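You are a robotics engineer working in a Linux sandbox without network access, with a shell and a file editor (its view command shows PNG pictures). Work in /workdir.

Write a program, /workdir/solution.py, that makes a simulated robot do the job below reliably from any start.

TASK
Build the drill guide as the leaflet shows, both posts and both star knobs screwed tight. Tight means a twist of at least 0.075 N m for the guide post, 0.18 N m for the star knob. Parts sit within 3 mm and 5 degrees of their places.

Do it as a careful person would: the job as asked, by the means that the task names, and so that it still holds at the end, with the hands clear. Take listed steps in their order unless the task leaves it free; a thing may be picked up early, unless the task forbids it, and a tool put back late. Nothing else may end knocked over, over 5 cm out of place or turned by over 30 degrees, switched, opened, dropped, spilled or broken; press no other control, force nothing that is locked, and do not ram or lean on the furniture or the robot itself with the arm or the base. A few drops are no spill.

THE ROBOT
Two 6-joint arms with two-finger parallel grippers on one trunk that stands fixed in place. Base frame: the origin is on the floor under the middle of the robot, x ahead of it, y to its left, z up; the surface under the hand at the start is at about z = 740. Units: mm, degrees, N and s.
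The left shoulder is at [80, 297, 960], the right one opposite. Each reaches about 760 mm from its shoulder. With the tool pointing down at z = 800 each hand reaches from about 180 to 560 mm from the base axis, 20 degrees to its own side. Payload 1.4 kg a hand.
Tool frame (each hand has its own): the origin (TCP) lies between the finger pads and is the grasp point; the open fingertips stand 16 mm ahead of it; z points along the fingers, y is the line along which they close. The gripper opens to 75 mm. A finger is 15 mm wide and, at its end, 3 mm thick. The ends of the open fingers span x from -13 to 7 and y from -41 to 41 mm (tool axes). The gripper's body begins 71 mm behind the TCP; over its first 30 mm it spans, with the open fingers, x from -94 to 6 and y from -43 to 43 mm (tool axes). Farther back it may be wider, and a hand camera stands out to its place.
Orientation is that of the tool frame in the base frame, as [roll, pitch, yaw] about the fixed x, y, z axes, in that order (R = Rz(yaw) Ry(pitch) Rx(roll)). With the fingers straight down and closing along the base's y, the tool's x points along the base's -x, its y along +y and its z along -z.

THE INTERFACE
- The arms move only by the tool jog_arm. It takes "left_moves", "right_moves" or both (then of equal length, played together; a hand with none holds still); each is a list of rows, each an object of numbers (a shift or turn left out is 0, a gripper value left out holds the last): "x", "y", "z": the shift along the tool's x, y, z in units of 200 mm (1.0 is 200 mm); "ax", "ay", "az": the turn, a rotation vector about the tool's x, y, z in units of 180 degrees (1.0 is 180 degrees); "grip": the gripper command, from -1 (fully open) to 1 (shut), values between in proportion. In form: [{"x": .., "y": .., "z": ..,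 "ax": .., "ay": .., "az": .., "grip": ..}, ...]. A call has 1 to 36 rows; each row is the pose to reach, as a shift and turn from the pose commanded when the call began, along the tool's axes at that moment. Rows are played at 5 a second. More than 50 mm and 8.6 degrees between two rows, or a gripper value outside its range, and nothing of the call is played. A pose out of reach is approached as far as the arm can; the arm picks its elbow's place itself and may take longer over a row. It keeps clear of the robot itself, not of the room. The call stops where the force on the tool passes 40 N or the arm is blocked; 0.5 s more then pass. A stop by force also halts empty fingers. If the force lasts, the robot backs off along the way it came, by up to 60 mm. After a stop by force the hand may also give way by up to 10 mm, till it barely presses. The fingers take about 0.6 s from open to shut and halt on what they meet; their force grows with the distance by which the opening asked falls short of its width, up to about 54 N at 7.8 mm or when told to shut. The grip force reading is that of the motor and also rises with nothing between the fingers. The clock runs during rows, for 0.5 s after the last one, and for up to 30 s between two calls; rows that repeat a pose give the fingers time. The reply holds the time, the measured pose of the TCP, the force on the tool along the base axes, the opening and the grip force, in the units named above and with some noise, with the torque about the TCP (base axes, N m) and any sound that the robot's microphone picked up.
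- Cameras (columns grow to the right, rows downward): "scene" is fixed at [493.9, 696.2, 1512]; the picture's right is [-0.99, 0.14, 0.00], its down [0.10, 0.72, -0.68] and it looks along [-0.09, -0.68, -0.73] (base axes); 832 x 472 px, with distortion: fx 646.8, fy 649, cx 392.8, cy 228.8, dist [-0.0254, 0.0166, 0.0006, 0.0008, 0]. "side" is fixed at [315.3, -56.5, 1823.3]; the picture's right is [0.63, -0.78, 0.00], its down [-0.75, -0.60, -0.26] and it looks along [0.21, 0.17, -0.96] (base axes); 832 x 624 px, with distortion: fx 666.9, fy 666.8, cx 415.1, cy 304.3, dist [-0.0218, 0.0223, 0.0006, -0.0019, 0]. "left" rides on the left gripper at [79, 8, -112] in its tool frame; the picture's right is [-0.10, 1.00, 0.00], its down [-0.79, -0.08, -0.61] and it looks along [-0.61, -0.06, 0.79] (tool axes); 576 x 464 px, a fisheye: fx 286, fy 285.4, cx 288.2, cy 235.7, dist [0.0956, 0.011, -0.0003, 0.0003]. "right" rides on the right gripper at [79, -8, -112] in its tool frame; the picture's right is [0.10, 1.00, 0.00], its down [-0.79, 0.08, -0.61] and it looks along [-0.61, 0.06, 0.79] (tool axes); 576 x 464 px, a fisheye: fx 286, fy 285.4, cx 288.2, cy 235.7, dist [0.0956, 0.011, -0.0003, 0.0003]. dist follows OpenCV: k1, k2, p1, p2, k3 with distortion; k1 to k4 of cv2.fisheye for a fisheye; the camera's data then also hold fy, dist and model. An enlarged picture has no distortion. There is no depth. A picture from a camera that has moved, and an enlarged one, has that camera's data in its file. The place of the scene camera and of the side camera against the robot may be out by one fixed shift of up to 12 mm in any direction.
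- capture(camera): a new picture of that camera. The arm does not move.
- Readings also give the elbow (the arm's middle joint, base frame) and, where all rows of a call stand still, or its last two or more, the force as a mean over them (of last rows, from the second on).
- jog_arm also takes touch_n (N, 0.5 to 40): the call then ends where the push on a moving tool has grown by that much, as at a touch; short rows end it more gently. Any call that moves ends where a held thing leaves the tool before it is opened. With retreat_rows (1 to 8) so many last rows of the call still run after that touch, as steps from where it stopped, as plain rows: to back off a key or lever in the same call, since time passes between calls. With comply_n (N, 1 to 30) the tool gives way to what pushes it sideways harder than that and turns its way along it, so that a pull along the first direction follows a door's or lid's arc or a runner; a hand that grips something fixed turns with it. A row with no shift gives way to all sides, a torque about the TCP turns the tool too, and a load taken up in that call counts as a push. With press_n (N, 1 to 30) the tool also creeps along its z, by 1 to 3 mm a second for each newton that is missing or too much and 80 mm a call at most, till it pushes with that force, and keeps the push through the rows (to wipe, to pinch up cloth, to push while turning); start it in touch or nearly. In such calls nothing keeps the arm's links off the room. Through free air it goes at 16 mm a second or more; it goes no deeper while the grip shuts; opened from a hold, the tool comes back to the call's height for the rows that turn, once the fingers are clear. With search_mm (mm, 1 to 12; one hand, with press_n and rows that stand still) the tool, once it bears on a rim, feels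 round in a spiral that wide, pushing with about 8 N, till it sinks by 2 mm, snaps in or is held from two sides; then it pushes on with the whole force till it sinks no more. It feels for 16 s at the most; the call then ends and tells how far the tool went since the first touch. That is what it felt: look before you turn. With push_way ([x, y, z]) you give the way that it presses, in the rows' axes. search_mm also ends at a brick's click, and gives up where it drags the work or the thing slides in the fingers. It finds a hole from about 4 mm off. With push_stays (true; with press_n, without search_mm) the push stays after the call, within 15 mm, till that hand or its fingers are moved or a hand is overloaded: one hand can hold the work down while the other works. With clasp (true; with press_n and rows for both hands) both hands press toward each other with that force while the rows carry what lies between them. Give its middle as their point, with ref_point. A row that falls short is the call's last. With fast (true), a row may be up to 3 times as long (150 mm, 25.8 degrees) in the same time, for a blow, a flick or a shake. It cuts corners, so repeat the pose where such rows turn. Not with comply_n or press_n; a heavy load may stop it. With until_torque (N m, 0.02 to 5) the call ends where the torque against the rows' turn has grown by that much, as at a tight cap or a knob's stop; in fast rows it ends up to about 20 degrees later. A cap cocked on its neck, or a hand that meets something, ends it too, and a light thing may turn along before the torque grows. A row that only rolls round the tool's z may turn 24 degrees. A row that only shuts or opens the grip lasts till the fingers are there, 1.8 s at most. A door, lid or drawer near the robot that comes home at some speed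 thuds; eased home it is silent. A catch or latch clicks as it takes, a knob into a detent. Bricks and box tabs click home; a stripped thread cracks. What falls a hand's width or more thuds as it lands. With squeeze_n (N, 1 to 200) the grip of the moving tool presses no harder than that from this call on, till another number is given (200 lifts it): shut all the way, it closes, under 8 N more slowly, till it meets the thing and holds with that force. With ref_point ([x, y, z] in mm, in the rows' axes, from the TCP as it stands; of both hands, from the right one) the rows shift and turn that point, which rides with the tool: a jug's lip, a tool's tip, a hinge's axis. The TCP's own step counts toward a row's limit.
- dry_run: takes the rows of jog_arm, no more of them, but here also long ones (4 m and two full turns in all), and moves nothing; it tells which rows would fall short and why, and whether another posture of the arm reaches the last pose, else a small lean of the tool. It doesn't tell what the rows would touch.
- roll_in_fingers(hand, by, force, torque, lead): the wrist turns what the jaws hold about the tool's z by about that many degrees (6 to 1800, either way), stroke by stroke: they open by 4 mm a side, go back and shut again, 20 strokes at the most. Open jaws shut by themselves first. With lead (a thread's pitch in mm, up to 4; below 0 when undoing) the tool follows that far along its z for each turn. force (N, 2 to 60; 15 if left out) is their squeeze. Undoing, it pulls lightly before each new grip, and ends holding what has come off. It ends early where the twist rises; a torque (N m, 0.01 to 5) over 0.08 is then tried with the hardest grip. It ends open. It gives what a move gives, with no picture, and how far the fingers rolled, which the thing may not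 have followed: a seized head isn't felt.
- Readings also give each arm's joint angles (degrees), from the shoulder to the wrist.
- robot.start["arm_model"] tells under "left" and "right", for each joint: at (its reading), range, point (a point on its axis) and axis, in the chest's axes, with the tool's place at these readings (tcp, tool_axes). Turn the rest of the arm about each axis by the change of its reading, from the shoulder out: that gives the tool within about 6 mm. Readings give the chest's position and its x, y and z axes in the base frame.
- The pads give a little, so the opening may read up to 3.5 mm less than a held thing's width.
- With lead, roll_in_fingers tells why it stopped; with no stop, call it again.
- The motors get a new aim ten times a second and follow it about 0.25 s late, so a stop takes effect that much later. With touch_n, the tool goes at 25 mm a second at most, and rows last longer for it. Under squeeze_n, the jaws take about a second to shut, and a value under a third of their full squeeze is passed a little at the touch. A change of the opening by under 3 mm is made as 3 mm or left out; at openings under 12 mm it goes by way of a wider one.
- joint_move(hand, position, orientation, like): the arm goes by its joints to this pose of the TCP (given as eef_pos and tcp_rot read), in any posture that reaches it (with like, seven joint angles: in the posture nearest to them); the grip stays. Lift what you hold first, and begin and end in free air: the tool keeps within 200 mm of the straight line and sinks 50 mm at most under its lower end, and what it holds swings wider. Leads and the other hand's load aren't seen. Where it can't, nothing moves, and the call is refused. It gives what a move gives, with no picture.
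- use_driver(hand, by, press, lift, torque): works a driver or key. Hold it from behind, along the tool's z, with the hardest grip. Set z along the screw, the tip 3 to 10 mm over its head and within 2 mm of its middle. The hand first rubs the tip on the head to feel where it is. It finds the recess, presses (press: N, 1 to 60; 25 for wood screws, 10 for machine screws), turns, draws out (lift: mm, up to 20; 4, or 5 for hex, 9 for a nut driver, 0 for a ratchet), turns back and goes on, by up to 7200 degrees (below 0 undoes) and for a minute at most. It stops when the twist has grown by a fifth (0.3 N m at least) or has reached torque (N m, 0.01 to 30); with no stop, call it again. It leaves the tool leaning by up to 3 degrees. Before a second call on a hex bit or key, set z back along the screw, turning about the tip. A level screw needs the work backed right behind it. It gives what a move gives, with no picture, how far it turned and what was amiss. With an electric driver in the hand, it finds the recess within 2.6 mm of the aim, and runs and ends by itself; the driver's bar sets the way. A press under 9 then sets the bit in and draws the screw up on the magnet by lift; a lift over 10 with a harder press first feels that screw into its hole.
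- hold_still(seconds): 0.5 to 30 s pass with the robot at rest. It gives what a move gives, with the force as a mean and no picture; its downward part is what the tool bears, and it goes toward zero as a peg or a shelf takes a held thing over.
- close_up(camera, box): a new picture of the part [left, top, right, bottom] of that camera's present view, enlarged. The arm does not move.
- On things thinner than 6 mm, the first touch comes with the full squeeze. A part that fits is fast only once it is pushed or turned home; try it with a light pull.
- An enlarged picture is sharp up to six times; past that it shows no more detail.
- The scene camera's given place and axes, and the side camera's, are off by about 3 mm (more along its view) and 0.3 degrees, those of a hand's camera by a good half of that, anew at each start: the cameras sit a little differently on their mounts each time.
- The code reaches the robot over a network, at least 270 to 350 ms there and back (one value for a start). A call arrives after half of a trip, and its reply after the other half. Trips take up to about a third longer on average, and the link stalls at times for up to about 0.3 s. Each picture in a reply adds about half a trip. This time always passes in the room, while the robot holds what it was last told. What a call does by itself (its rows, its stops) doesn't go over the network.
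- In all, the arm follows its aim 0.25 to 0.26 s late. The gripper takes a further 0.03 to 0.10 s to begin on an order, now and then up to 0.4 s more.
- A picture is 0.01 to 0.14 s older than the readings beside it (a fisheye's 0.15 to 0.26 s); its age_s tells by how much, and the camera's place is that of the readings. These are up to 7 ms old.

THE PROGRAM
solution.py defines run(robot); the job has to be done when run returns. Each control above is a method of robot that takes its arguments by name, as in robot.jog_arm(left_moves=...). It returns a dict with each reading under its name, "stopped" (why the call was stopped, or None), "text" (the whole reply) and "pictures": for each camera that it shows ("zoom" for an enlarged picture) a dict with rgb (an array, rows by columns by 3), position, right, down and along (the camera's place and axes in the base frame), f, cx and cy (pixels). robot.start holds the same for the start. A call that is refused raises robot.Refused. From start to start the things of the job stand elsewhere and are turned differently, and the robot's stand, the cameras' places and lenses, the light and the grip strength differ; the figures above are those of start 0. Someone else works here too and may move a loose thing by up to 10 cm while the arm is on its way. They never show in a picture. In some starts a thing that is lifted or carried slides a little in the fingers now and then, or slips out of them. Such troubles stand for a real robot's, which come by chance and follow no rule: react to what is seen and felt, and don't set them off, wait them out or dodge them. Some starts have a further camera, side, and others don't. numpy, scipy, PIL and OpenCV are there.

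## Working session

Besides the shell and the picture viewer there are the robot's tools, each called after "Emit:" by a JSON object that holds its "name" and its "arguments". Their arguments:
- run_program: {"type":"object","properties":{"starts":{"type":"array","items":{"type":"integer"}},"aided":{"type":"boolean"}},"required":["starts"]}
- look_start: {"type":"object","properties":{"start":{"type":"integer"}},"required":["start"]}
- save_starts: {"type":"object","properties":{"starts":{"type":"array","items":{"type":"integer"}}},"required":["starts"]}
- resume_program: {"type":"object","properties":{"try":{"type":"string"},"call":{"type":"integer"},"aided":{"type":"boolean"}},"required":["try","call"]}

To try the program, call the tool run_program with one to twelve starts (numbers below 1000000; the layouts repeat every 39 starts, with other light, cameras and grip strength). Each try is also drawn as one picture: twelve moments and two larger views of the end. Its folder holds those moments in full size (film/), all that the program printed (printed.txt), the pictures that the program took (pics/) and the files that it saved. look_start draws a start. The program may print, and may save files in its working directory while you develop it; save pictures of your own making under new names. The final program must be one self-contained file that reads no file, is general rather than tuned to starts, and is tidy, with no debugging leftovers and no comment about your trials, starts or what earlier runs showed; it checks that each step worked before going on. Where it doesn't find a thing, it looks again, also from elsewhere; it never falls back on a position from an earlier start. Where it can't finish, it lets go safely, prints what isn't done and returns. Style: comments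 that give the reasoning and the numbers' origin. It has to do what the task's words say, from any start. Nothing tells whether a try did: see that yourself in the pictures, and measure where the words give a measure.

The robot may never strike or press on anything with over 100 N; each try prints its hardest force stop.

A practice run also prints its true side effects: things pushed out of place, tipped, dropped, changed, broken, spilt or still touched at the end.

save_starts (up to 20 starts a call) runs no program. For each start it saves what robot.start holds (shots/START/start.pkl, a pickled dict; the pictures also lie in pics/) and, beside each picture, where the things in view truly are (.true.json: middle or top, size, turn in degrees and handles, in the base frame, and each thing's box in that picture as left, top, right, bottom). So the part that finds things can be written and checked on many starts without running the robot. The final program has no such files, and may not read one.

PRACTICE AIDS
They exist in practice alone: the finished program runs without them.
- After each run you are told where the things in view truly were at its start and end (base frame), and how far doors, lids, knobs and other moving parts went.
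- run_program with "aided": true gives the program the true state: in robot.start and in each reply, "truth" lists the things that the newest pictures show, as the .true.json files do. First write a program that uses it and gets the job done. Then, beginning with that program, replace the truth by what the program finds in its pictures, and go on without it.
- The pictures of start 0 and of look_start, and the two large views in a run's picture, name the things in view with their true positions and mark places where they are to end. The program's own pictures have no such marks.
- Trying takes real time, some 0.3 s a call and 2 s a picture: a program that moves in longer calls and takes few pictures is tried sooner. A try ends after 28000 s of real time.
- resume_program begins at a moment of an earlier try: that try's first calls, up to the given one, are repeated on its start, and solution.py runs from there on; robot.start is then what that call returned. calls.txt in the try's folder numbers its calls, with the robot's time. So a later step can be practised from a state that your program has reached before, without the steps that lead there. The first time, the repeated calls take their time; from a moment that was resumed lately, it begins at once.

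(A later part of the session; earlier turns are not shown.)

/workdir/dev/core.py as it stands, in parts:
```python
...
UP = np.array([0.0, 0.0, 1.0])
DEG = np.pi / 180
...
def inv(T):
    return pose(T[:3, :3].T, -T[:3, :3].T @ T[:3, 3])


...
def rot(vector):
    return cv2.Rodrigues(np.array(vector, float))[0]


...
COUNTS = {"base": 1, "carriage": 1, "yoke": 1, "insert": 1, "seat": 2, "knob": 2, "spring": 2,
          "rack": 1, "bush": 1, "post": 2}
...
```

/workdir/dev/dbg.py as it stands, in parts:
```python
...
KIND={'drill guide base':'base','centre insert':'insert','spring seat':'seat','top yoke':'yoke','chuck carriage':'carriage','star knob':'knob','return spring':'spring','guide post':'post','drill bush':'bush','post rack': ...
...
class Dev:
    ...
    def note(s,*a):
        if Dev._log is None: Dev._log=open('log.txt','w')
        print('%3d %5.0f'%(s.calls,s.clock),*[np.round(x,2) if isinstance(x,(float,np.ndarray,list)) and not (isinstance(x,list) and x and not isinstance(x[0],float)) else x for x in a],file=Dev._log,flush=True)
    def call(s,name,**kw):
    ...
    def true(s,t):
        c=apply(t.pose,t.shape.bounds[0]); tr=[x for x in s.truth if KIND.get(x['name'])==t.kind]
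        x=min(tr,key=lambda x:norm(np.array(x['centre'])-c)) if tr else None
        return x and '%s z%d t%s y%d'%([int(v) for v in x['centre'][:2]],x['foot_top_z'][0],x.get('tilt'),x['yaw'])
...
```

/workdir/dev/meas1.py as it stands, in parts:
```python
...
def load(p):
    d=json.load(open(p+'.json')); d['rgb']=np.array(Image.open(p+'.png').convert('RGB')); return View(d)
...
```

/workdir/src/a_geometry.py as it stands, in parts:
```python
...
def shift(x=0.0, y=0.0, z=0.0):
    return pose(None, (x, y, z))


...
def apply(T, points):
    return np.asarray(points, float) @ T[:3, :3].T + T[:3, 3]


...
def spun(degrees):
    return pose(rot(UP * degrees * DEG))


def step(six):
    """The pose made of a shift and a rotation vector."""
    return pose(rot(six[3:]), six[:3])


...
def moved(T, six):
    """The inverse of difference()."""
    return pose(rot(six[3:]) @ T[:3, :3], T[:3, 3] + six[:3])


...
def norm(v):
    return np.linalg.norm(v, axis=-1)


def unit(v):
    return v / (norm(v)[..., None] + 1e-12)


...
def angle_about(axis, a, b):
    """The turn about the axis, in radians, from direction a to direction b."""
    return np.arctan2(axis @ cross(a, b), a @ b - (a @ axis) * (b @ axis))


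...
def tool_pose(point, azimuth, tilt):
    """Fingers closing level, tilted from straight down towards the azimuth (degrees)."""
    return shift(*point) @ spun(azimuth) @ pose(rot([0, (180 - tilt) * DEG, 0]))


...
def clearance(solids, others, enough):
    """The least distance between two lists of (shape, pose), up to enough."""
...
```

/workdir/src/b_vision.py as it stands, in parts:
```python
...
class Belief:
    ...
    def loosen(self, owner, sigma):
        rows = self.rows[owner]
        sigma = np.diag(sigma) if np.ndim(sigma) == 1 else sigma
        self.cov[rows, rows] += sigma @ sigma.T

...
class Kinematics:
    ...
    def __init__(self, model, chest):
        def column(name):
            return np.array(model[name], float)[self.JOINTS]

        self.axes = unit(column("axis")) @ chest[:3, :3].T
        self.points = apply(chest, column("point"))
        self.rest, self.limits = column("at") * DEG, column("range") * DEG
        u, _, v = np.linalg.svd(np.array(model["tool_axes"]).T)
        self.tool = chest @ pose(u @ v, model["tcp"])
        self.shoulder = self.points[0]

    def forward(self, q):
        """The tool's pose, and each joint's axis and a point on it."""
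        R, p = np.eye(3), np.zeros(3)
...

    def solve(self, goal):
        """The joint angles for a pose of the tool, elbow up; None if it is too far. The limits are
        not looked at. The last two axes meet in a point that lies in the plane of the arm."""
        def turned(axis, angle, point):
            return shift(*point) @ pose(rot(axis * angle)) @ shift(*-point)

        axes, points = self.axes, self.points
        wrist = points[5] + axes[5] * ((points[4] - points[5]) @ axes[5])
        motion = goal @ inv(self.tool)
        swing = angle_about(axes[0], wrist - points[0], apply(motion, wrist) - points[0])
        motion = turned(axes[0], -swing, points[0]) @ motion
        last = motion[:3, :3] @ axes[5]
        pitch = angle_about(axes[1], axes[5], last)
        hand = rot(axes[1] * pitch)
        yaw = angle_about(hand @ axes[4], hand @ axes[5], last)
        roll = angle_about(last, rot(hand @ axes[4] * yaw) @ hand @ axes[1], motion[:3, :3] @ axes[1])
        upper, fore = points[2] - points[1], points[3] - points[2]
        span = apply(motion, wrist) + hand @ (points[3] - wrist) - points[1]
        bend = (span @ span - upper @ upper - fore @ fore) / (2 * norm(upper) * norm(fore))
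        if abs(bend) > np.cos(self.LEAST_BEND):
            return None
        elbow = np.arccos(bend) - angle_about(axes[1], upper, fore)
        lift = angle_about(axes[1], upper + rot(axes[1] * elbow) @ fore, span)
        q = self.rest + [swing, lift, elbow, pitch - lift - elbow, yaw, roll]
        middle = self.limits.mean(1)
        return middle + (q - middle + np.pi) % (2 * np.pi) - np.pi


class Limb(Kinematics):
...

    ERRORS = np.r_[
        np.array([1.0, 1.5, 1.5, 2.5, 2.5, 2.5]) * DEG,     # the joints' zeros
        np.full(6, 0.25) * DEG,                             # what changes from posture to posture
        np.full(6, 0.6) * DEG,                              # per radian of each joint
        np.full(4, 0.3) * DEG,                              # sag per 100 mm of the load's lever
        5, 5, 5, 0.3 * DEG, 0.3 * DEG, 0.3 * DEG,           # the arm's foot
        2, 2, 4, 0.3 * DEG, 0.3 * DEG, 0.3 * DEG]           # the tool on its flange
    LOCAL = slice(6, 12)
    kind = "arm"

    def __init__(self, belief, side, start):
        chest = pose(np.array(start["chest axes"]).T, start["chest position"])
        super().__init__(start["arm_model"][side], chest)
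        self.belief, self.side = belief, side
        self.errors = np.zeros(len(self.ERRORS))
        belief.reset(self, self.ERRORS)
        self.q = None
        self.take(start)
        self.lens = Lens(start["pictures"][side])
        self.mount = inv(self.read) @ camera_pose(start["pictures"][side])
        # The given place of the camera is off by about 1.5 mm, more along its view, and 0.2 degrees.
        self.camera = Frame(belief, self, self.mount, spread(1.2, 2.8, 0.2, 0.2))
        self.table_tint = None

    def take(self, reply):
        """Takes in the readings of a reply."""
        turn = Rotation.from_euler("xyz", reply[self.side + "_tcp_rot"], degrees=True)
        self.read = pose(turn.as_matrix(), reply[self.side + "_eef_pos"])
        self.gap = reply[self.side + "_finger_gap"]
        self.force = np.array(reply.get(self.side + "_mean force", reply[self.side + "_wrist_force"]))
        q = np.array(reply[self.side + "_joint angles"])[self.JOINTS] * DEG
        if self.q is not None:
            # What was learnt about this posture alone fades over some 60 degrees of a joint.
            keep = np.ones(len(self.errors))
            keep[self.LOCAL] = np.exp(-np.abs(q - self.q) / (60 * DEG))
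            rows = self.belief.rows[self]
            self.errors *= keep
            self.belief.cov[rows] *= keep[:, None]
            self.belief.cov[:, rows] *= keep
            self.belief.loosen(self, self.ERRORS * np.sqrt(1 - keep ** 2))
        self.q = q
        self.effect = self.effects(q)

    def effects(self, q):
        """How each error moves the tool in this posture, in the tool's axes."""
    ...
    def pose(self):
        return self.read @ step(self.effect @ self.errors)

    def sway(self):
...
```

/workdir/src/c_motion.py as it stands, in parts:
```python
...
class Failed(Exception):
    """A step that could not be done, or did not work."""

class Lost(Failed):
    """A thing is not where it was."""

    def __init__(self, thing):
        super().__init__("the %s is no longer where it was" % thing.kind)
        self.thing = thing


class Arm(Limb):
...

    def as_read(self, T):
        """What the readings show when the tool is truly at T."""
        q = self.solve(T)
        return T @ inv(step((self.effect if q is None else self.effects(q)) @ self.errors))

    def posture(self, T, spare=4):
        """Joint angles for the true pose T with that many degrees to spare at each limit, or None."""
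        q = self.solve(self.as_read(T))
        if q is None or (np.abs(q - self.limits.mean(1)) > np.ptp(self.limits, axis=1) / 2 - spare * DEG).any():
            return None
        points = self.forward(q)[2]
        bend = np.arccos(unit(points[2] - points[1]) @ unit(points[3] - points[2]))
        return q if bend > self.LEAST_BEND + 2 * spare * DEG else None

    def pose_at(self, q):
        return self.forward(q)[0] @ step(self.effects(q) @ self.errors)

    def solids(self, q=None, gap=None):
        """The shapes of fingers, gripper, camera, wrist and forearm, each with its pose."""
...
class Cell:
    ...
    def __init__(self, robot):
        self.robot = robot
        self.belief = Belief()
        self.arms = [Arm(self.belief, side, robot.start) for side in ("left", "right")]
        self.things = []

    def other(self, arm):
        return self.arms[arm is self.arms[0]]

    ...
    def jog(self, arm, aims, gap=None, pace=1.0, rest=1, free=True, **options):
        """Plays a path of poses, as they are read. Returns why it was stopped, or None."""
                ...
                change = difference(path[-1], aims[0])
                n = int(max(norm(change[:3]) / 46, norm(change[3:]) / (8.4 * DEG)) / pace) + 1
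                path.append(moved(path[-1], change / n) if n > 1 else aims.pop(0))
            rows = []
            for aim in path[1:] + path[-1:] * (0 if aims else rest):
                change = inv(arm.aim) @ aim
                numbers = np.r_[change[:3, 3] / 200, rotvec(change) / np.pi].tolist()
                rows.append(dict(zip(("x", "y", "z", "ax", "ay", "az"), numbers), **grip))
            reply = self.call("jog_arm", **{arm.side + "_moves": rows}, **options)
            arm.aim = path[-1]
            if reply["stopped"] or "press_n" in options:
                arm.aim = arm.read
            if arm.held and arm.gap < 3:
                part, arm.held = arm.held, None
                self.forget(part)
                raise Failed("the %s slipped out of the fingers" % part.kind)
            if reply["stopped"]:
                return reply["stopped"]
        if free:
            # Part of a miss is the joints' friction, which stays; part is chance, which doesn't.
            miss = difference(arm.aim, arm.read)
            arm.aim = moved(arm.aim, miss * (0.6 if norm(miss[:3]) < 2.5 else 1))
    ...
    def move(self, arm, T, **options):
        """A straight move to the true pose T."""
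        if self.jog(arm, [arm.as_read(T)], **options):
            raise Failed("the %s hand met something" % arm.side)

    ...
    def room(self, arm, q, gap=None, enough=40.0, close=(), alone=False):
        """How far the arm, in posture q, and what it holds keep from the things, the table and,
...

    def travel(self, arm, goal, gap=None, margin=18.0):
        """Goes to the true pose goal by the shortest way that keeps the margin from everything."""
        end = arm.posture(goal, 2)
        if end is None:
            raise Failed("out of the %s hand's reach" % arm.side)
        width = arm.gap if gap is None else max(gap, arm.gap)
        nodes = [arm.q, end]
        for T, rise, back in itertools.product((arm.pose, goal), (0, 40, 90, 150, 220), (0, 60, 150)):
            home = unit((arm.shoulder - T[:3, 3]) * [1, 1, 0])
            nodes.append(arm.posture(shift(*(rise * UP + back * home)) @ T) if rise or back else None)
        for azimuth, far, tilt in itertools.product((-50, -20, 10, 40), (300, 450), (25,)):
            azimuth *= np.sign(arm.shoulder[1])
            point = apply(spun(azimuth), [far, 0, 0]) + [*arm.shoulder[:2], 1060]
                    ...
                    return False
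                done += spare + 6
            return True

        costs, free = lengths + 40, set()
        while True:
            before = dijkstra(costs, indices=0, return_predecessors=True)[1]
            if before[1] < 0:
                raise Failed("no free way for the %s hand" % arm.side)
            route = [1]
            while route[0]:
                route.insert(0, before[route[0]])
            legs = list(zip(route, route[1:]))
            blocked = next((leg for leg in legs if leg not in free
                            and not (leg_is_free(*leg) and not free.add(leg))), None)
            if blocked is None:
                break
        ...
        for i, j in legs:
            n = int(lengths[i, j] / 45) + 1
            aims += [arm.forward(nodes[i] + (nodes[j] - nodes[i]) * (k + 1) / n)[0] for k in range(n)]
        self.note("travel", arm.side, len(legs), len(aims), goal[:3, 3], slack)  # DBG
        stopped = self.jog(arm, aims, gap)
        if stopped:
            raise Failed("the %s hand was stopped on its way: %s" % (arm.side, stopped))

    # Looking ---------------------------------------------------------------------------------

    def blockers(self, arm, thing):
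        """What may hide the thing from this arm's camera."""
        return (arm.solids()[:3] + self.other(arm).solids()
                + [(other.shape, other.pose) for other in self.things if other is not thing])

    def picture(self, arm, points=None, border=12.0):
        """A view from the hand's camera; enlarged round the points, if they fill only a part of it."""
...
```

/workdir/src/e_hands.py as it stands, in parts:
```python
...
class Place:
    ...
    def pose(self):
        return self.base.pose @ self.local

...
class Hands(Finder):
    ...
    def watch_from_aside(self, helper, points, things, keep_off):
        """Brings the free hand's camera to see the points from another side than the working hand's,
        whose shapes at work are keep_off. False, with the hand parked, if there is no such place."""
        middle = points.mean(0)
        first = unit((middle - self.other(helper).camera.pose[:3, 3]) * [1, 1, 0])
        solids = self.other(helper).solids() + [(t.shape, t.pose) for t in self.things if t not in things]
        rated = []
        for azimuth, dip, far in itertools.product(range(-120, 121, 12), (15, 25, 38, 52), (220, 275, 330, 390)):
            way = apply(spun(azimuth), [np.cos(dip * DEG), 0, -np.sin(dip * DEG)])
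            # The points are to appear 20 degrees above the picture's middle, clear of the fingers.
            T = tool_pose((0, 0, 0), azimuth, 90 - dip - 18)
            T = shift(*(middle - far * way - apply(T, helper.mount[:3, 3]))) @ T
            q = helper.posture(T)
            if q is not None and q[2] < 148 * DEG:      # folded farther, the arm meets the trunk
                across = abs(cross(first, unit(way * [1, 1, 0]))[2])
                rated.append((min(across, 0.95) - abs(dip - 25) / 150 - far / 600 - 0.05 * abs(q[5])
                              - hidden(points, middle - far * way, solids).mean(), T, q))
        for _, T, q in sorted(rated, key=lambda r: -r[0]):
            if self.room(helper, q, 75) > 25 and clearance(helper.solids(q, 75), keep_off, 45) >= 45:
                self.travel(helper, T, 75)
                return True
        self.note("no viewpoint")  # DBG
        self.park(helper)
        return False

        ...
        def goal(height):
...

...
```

View /workdir/pics/m.png

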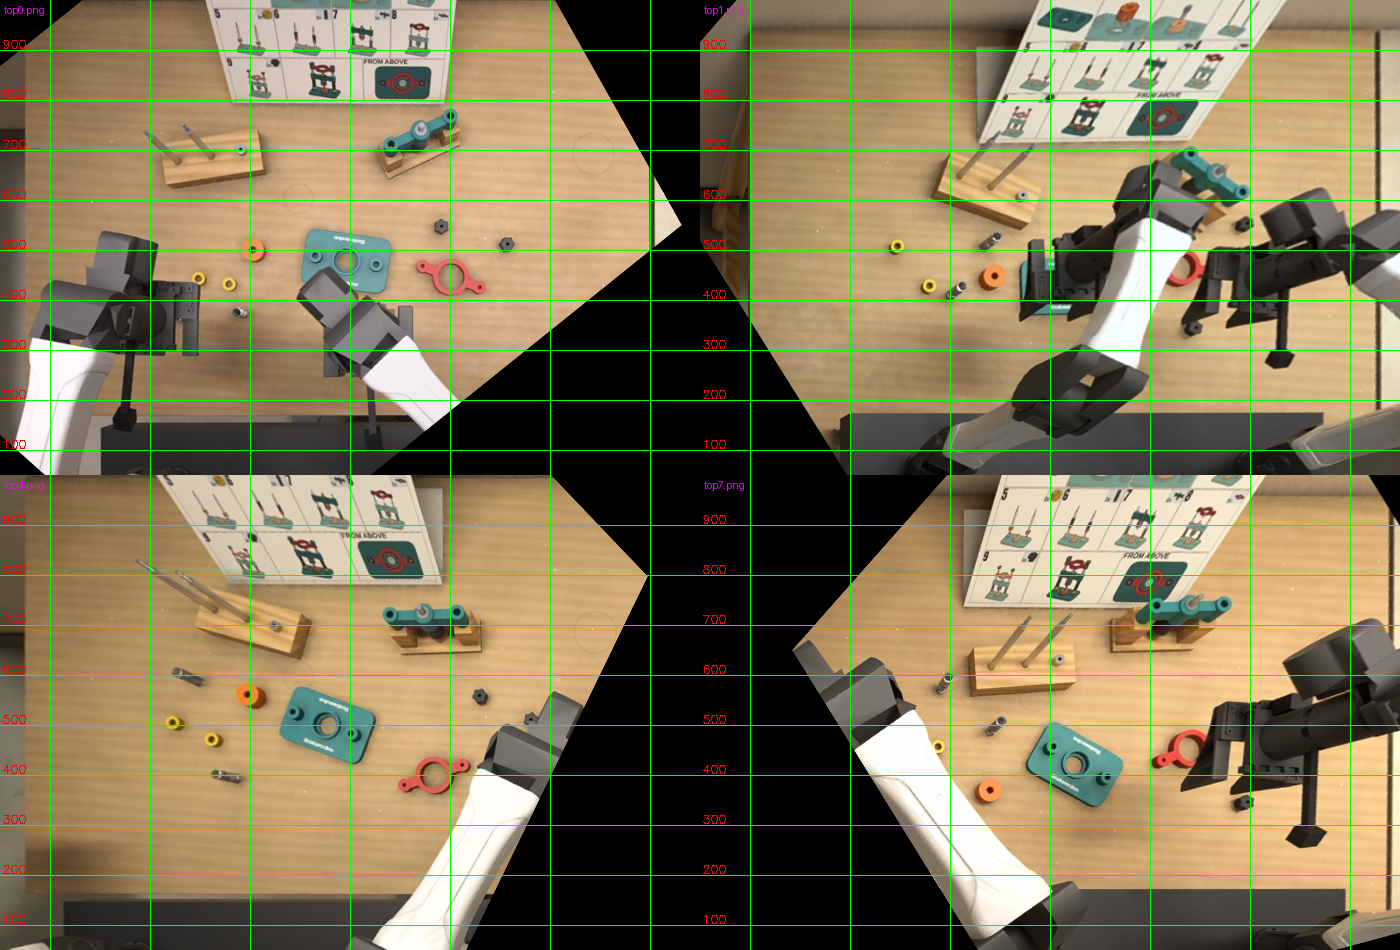

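```bash
cd /workdir && cat > ed.py <<'EOF'
def sub(path, old, new, count=1):
    s=open('/workdir/src/'+path).read()
    assert old in s, (path, old[:70])
    open('/workdir/src/'+path,'w').write(s.replace(old,new,count))
def between(path,a,b,new):
    s=open('/workdir/src/'+path).read(); i=s.index(a); j=s.index(b,i) if b else len(s)
    open('/workdir/src/'+path,'w').write(s[:i]+new+s[j:])
EOF
python3 - <<'EOF'
from ed import *
# ---- backlash
sub('b_vision.py','''        self.shoulder = self.points[0]
''','''        self.shoulder = self.points[0]
        # The last two axes meet in a point that lies in the plane of the arm.
        self.wrist = self.points[5] + self.axes[5] * ((self.points[4] - self.points[5]) @ self.axes[5])
''')
between('b_vision.py','    def solve(self, goal):','        motion = turned(axes[0], -swing','''    def swing_for(self, goal):
        """The first joint's turn from its rest for a pose of the tool."""
        wrist = apply(goal @ inv(self.tool), self.wrist)
        return angle_about(self.axes[0], self.wrist - self.shoulder, wrist - self.shoulder)

    def solve(self, goal):
        """The joint angles for a pose of the tool, elbow up; None if it is too far. The limits are
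        not looked at."""
        def turned(axis, angle, point):
            return shift(*point) @ pose(rot(axis * angle)) @ shift(*-point)

        axes, points, wrist = self.axes, self.points, self.wrist
        motion, swing = goal @ inv(self.tool), self.swing_for(goal)
''')
sub('b_vision.py','''    LOCAL = slice(6, 12)
''','''    LOCAL = slice(6, 12)
    # No weight holds the first joint to one side of its gear, so the arm stays behind by this much
    # whichever way the motor turns. Pictures show it as 2.7 mm from side to side, 500 mm out.
    BACKLASH = 0.155 * DEG
''')
sub('b_vision.py','''        self.q = None
        self.take(start)
''','''        self.q = self.swing = None
        self.behind = 0.0       # where the arm stands in the backlash
        self.take(start)
''')
sub('b_vision.py','''        if self.q is not None:
            # What was learnt''','''        swing = self.swing_for(self.read)
        if self.q is not None:
            self.behind = np.clip(self.behind + self.swing - swing, -self.BACKLASH, self.BACKLASH)
            # What was learnt''')
sub('b_vision.py','''        self.q = q
        self.effect = self.effects(q)
''','''        self.q, self.swing = q, swing
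        self.effect = self.effects(q)

    def jolt(self, swung):
        """A move that swung the first joint that far may have left the joints elsewhere in their play."""
        sigma = np.zeros(len(self.ERRORS))
        sigma[self.LOCAL] = 0.025 * DEG
        sigma[self.LOCAL.start] = np.clip(0.3 * abs(swung), 0.045 * DEG, 0.1 * DEG)
        self.belief.loosen(self, sigma)
''')
sub('b_vision.py','''        return self.read @ step(self.effect @ self.errors)
''','''        return self.read @ step(self.effect @ self.errors + self.effect[:, 0] * self.behind)
''')
between('c_motion.py','    def as_read(self, T):','    def posture(','''    def as_read(self, T, exact=False):
        """What the readings show when the tool is truly at T. If exact, the motor also goes through
        its backlash; with nothing to correct it rests in the middle, where its jitter does no harm."""
        q = self.solve(T)
        effect = self.effect if q is None else self.effects(q)
        read = T @ inv(step(effect @ self.errors))
        turn = self.swing_for(read) - self.swing - self.behind
        if exact and abs(turn) > 0.03 * DEG:
            read = read @ step(effect[:, 0] * np.sign(turn) * self.BACKLASH)
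        return read

''')
sub('c_motion.py','''            reply = self.call("jog_arm", **{arm.side + "_moves": rows}, **options)
''','''            swing = arm.swing
            reply = self.call("jog_arm", **{arm.side + "_moves": rows}, **options)
            arm.jolt(arm.swing - swing)
''')
sub('c_motion.py','if self.jog(arm, [arm.as_read(T)], **options):','if self.jog(arm, [arm.as_read(T, exact=True)], **options):')

# ---- planner
between('c_motion.py','    def travel(self','    # Looking ----','''    def route(self, arm, nodes, gap, margin):
        """The shortest chain of the postures from the first to the second that keeps the margin from
        everything, each with the length of its leg; None if there is none."""
        rooms = np.array([self.room(arm, q, gap) for q in nodes])
        nodes = np.array([q for i, q in enumerate(nodes) if i < 2 or rooms[i] > min(margin, *rooms[:2])])
        places = np.array([arm.forward(q)[0][:3, 3] for q in nodes])
        # A turn of the wrist sweeps the camera, some 150 mm from the fingers.
        lengths = norm(places[:, None] - places) + 150 * norm(nodes[:, None, 3:] - nodes[:, 3:]) + 1

        @functools.cache
        def is_free(i, j):
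            done = 0.0
            while done < lengths[i, j]:
                q = nodes[i] + (nodes[j] - nodes[i]) * done / lengths[i, j]
                # Near both ends there may be no more room than the ends themselves have.
                need = min(margin, *(rooms[:2] - 2 + 0.1 * norm(places[:2] - arm.forward(q)[0][:3, 3])))
                spare = self.room(arm, q, gap, margin + 35) - need
                if spare < 0:
                    return False
                done += spare + 6
            return True

        costs = lengths + 40
        for _ in range(250):
            before = dijkstra(costs, indices=0, return_predecessors=True)[1]
            if before[1] < 0:
                break
            chain = [1]
            while chain[0]:
                chain.insert(0, before[chain[0]])
            legs = list(zip(chain, chain[1:]))
            blocked = next((leg for leg in legs if not is_free(*leg)), None)
            if blocked is None:
                return [(nodes[j], lengths[i, j]) for i, j in legs]
            costs[blocked] = costs[blocked[::-1]] = 0
        return None

    def travel(self, arm, goal, gap=None, persist=True):
        """Goes to the true pose goal by a way that keeps clear of everything. It tries points over
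        and behind both ends first and, if it is to persist, random postures near them after that."""
        end = arm.posture(goal, 2)
        if end is None:
            raise Failed("out of the %s hand's reach" % arm.side)
        ends, vias = [arm.q, end], []
        for T, rise, back in itertools.product((arm.pose, goal), (0, 40, 90, 150, 220), (0, 60, 150)):
            home = unit((arm.shoulder - T[:3, 3]) * [1, 1, 0])
            vias.append(arm.posture(shift(*(rise * UP + back * home)) @ T) if rise or back else None)
        for azimuth, far in itertools.product(np.array([-50, -20, 10, 40]) * np.sign(arm.shoulder[1]), (300, 450)):
            point = apply(spun(azimuth), [far, 0, 0]) + [*arm.shoulder[:2], 1060]
            vias.append(arm.posture(tool_pose(point, azimuth, 25)))
        for margin in (18, 14, 10, 7) if persist else (18,):
            chain = self.route(arm, ends + [q for q in vias if q is not None], max(gap or 0, arm.gap), margin)
            if chain:
                break
            vias += [arm.posture(arm.pose_at(q + self.random.normal(0, size * DEG, 6)))
                     for q in ends for size in (4, 8, 16, 25) * 4]
        else:
            raise Failed("no free way for the %s hand" % arm.side)
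        aims, start = [], arm.q
        for q, length in chain:
            aims += [arm.forward(between)[0] for between in np.linspace(start, q, int(length / 45) + 2)[1:]]
            start = q
        self.note("travel", arm.side, len(chain), len(aims), goal[:3, 3], margin)  # DBG
        stopped = self.jog(arm, aims, gap)
        if stopped:
            raise Failed("the %s hand was stopped on its way: %s" % (arm.side, stopped))

''')
sub('c_motion.py','''        self.things = []

    def other''','''        self.things = []
        self.random = np.random.default_rng(0)

    def other''')
sub('c_motion.py','''            if arm.held and arm.gap < 3:
''','''            if arm.held and (arm.gap < 3 or "left the tool" in (reply["stopped"] or "")):
''')
sub('c_motion.py','''class Lost(Failed):''','''class Blocked(Failed):
    """A hand has no way to a pose; it has not moved."""


class Lost(Failed):''')
sub('c_motion.py','raise Failed("out of the %s','raise Blocked("out of the %s')
sub('c_motion.py','raise Failed("no free way','raise Blocked("no free way')
between('e_hands.py','        for _, T, q in sorted(rated','        self.note("no viewpoint")','''        blocked = []
        for _, T, q in sorted(rated, key=lambda r: -r[0]):
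            if (len(blocked) < 5 and all(norm(q - other) > 25 * DEG for other in blocked)
                    and self.room(helper, q, 75) > 25 and clearance(helper.solids(q, 75), keep_off, 45) >= 45):
                with contextlib.suppress(Blocked):
                    self.travel(helper, T, 75, persist=False)
                    self.note("viewpoint", _, q / DEG)  # DBG
                    return True
                blocked.append(q)
''')
EOF
./build.sh; cat > dev/sim.py <<'EOF'
"""Kinematic dry run of the planning on the saved layouts."""
from dbg import *
import json,glob
def truth_of(n):
    out={}
    for f in glob.glob(f'/workdir/shots/{n}/pics/*.true.json'):
        d=json.load(open(f)); d=d if isinstance(d,list) else d.get('things',d)
        for t in d: out[(t['name'],tuple(t['centre']))]=t
    return list(out.values())
print(open(glob.glob('/workdir/shots/0/pics/*.true.json')[0]).read()[:400]) if __name__=='__main__' else 0
EOF
python3 dev/sim.py; cat lay.py | head -30; python3 - <<'EOF'
import sys; sys.path.insert(0,'/workdir/dev')
from sim import *
import collections
for n in range(39):
    c=collections.Counter(KIND.get(t['name']) for t in truth_of(n))
    miss={k:v-c[k] for k,v in COUNTS.items() if c[k]!=v}
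    if miss: print(n,miss,end='; ')
EOF
```

```text
{"time_s": 0.0, "things": [{"name": "drill guide base", "centre": [474.0, 3.0, 753.0], "size": [170.0, 110.0, 26.0], "yaw": -98.0, "tilt": 0, "foot_top_z": [740.0, 766.0], "box": [391, 326, 503, 439]}, {"name": "centre insert", "centre": [495.0, 184.0, 752.0], "size": [44.0, 43.0, 24.0], "yaw": -59.0, "tilt": 0, "foot_top_z": [740.0, 764.0], "box": [355, 289, 382, 318]}, {"name": "drill bush", "ce
import json,glob,pickle,numpy as np
for s in range(39):
    th={}
    for f in glob.glob(f'shots/{s}/pics/*.true.json'):
        for t in json.load(open(f))['things']:
            th[(t['name'],tuple(t['centre']))]=t
    d=pickle.load(open(f'shots/{s}/start.pkl','rb'))
    print(s,list(d['pictures']),d['left_eef_pos'],d['right_eef_pos'],d['chest position'], d['pictures']['scene']['position'])
    print('   ','; '.join(f"{k[0].split()[-1]} {int(k[1][0])},{int(k[1][1])},{int(t['foot_top_z'][0])}"+(f" y{int(t['yaw'])}" if k[0] in('drill guide base','chuck carriage','top yoke','post rack') else '') for k,t in sorted(th.items())))
    if s==0: sz={k[0]:t['size'] for k,t in th.items()}
    for k,t in th.items():
        if k[0] not in sz or t['size']!=sz[k[0]]: print('      size',k[0],t['size'])
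2 {'rack': 1}; 4 {'rack': 1}; 6 {'rack': 1}; 12 {'rack': 1}; 13 {'rack': 1}; 14 {'rack': 1}; 17 {'rack': 1}; 26 {'rack': 1}; 28 {'rack': 1}; 
```

```bash
cd /workdir && cat solution.py && wc -l src/*.py dev/*.py && cat build.sh ed.py lg.sh
```

```text
import sys; sys.path.insert(0,'/workdir/dev')
from x10 import run
   403 src/a_geometry.py
   559 src/b_vision.py
   308 src/c_motion.py
   205 src/d_finding.py
   372 src/e_hands.py
    58 src/f_job.py
    19 dev/col1.py
  1905 dev/core.py
    75 dev/dbg.py
    17 dev/err1.py
    37 dev/err2.py
    28 dev/exp_base.py
     4 dev/fr1.py
     9 dev/fr2.py
    96 dev/geo.py
    19 dev/grip1.py
    14 dev/grip2.py
    43 dev/grip3.py
    14 dev/meas1.py
    28 dev/off1.py
    18 dev/off2.py
    21 dev/off3.py
    11 dev/off4.py
    22 dev/play1.py
    23 dev/reach2.py
    10 dev/sim.py
    10 dev/t1.py
   152 dev/vis0.py
    23 dev/x1.py
    33 dev/x10.py
    41 dev/x2.py
    18 dev/x3.py
    22 dev/x4.py
     7 dev/x5.py
    25 dev/x6.py
    11 dev/x7.py
    11 dev/x8.py
    13 dev/x9.py
  4684 total
#!/bin/bash
cd /workdir; cat src/*.py > dev/core.py; python3 -c "import sys; sys.path.insert(0,'dev'); import core"
def sub(path, old, new, count=1):
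    s=open('/workdir/src/'+path).read()
    assert old in s, (path, old[:70])
    open('/workdir/src/'+path,'w').write(s.replace(old,new,count))
def between(path,a,b,new):
    s=open('/workdir/src/'+path).read(); i=s.index(a); j=s.index(b,i) if b else len(s)
    open('/workdir/src/'+path,'w').write(s[:i]+new+s[j:])
#!/bin/bash
# lg.sh run from to [width] [extra pattern to drop]
grep -v -E "fit |travel|finger [0-9]|try |believed|after|step|guess|STOP.*torque grew${5:+|$5}" /workdir/runs/$1*/log.txt | sed -E 's/np.float64//g; s/ +/ /g; s/\[ /[/g; s/ \]/]/g' | awk -v a=${2:-0} -v b=${3:-99999} '$1>=a && $1<=b' | cut -c1-${4:-150}
```

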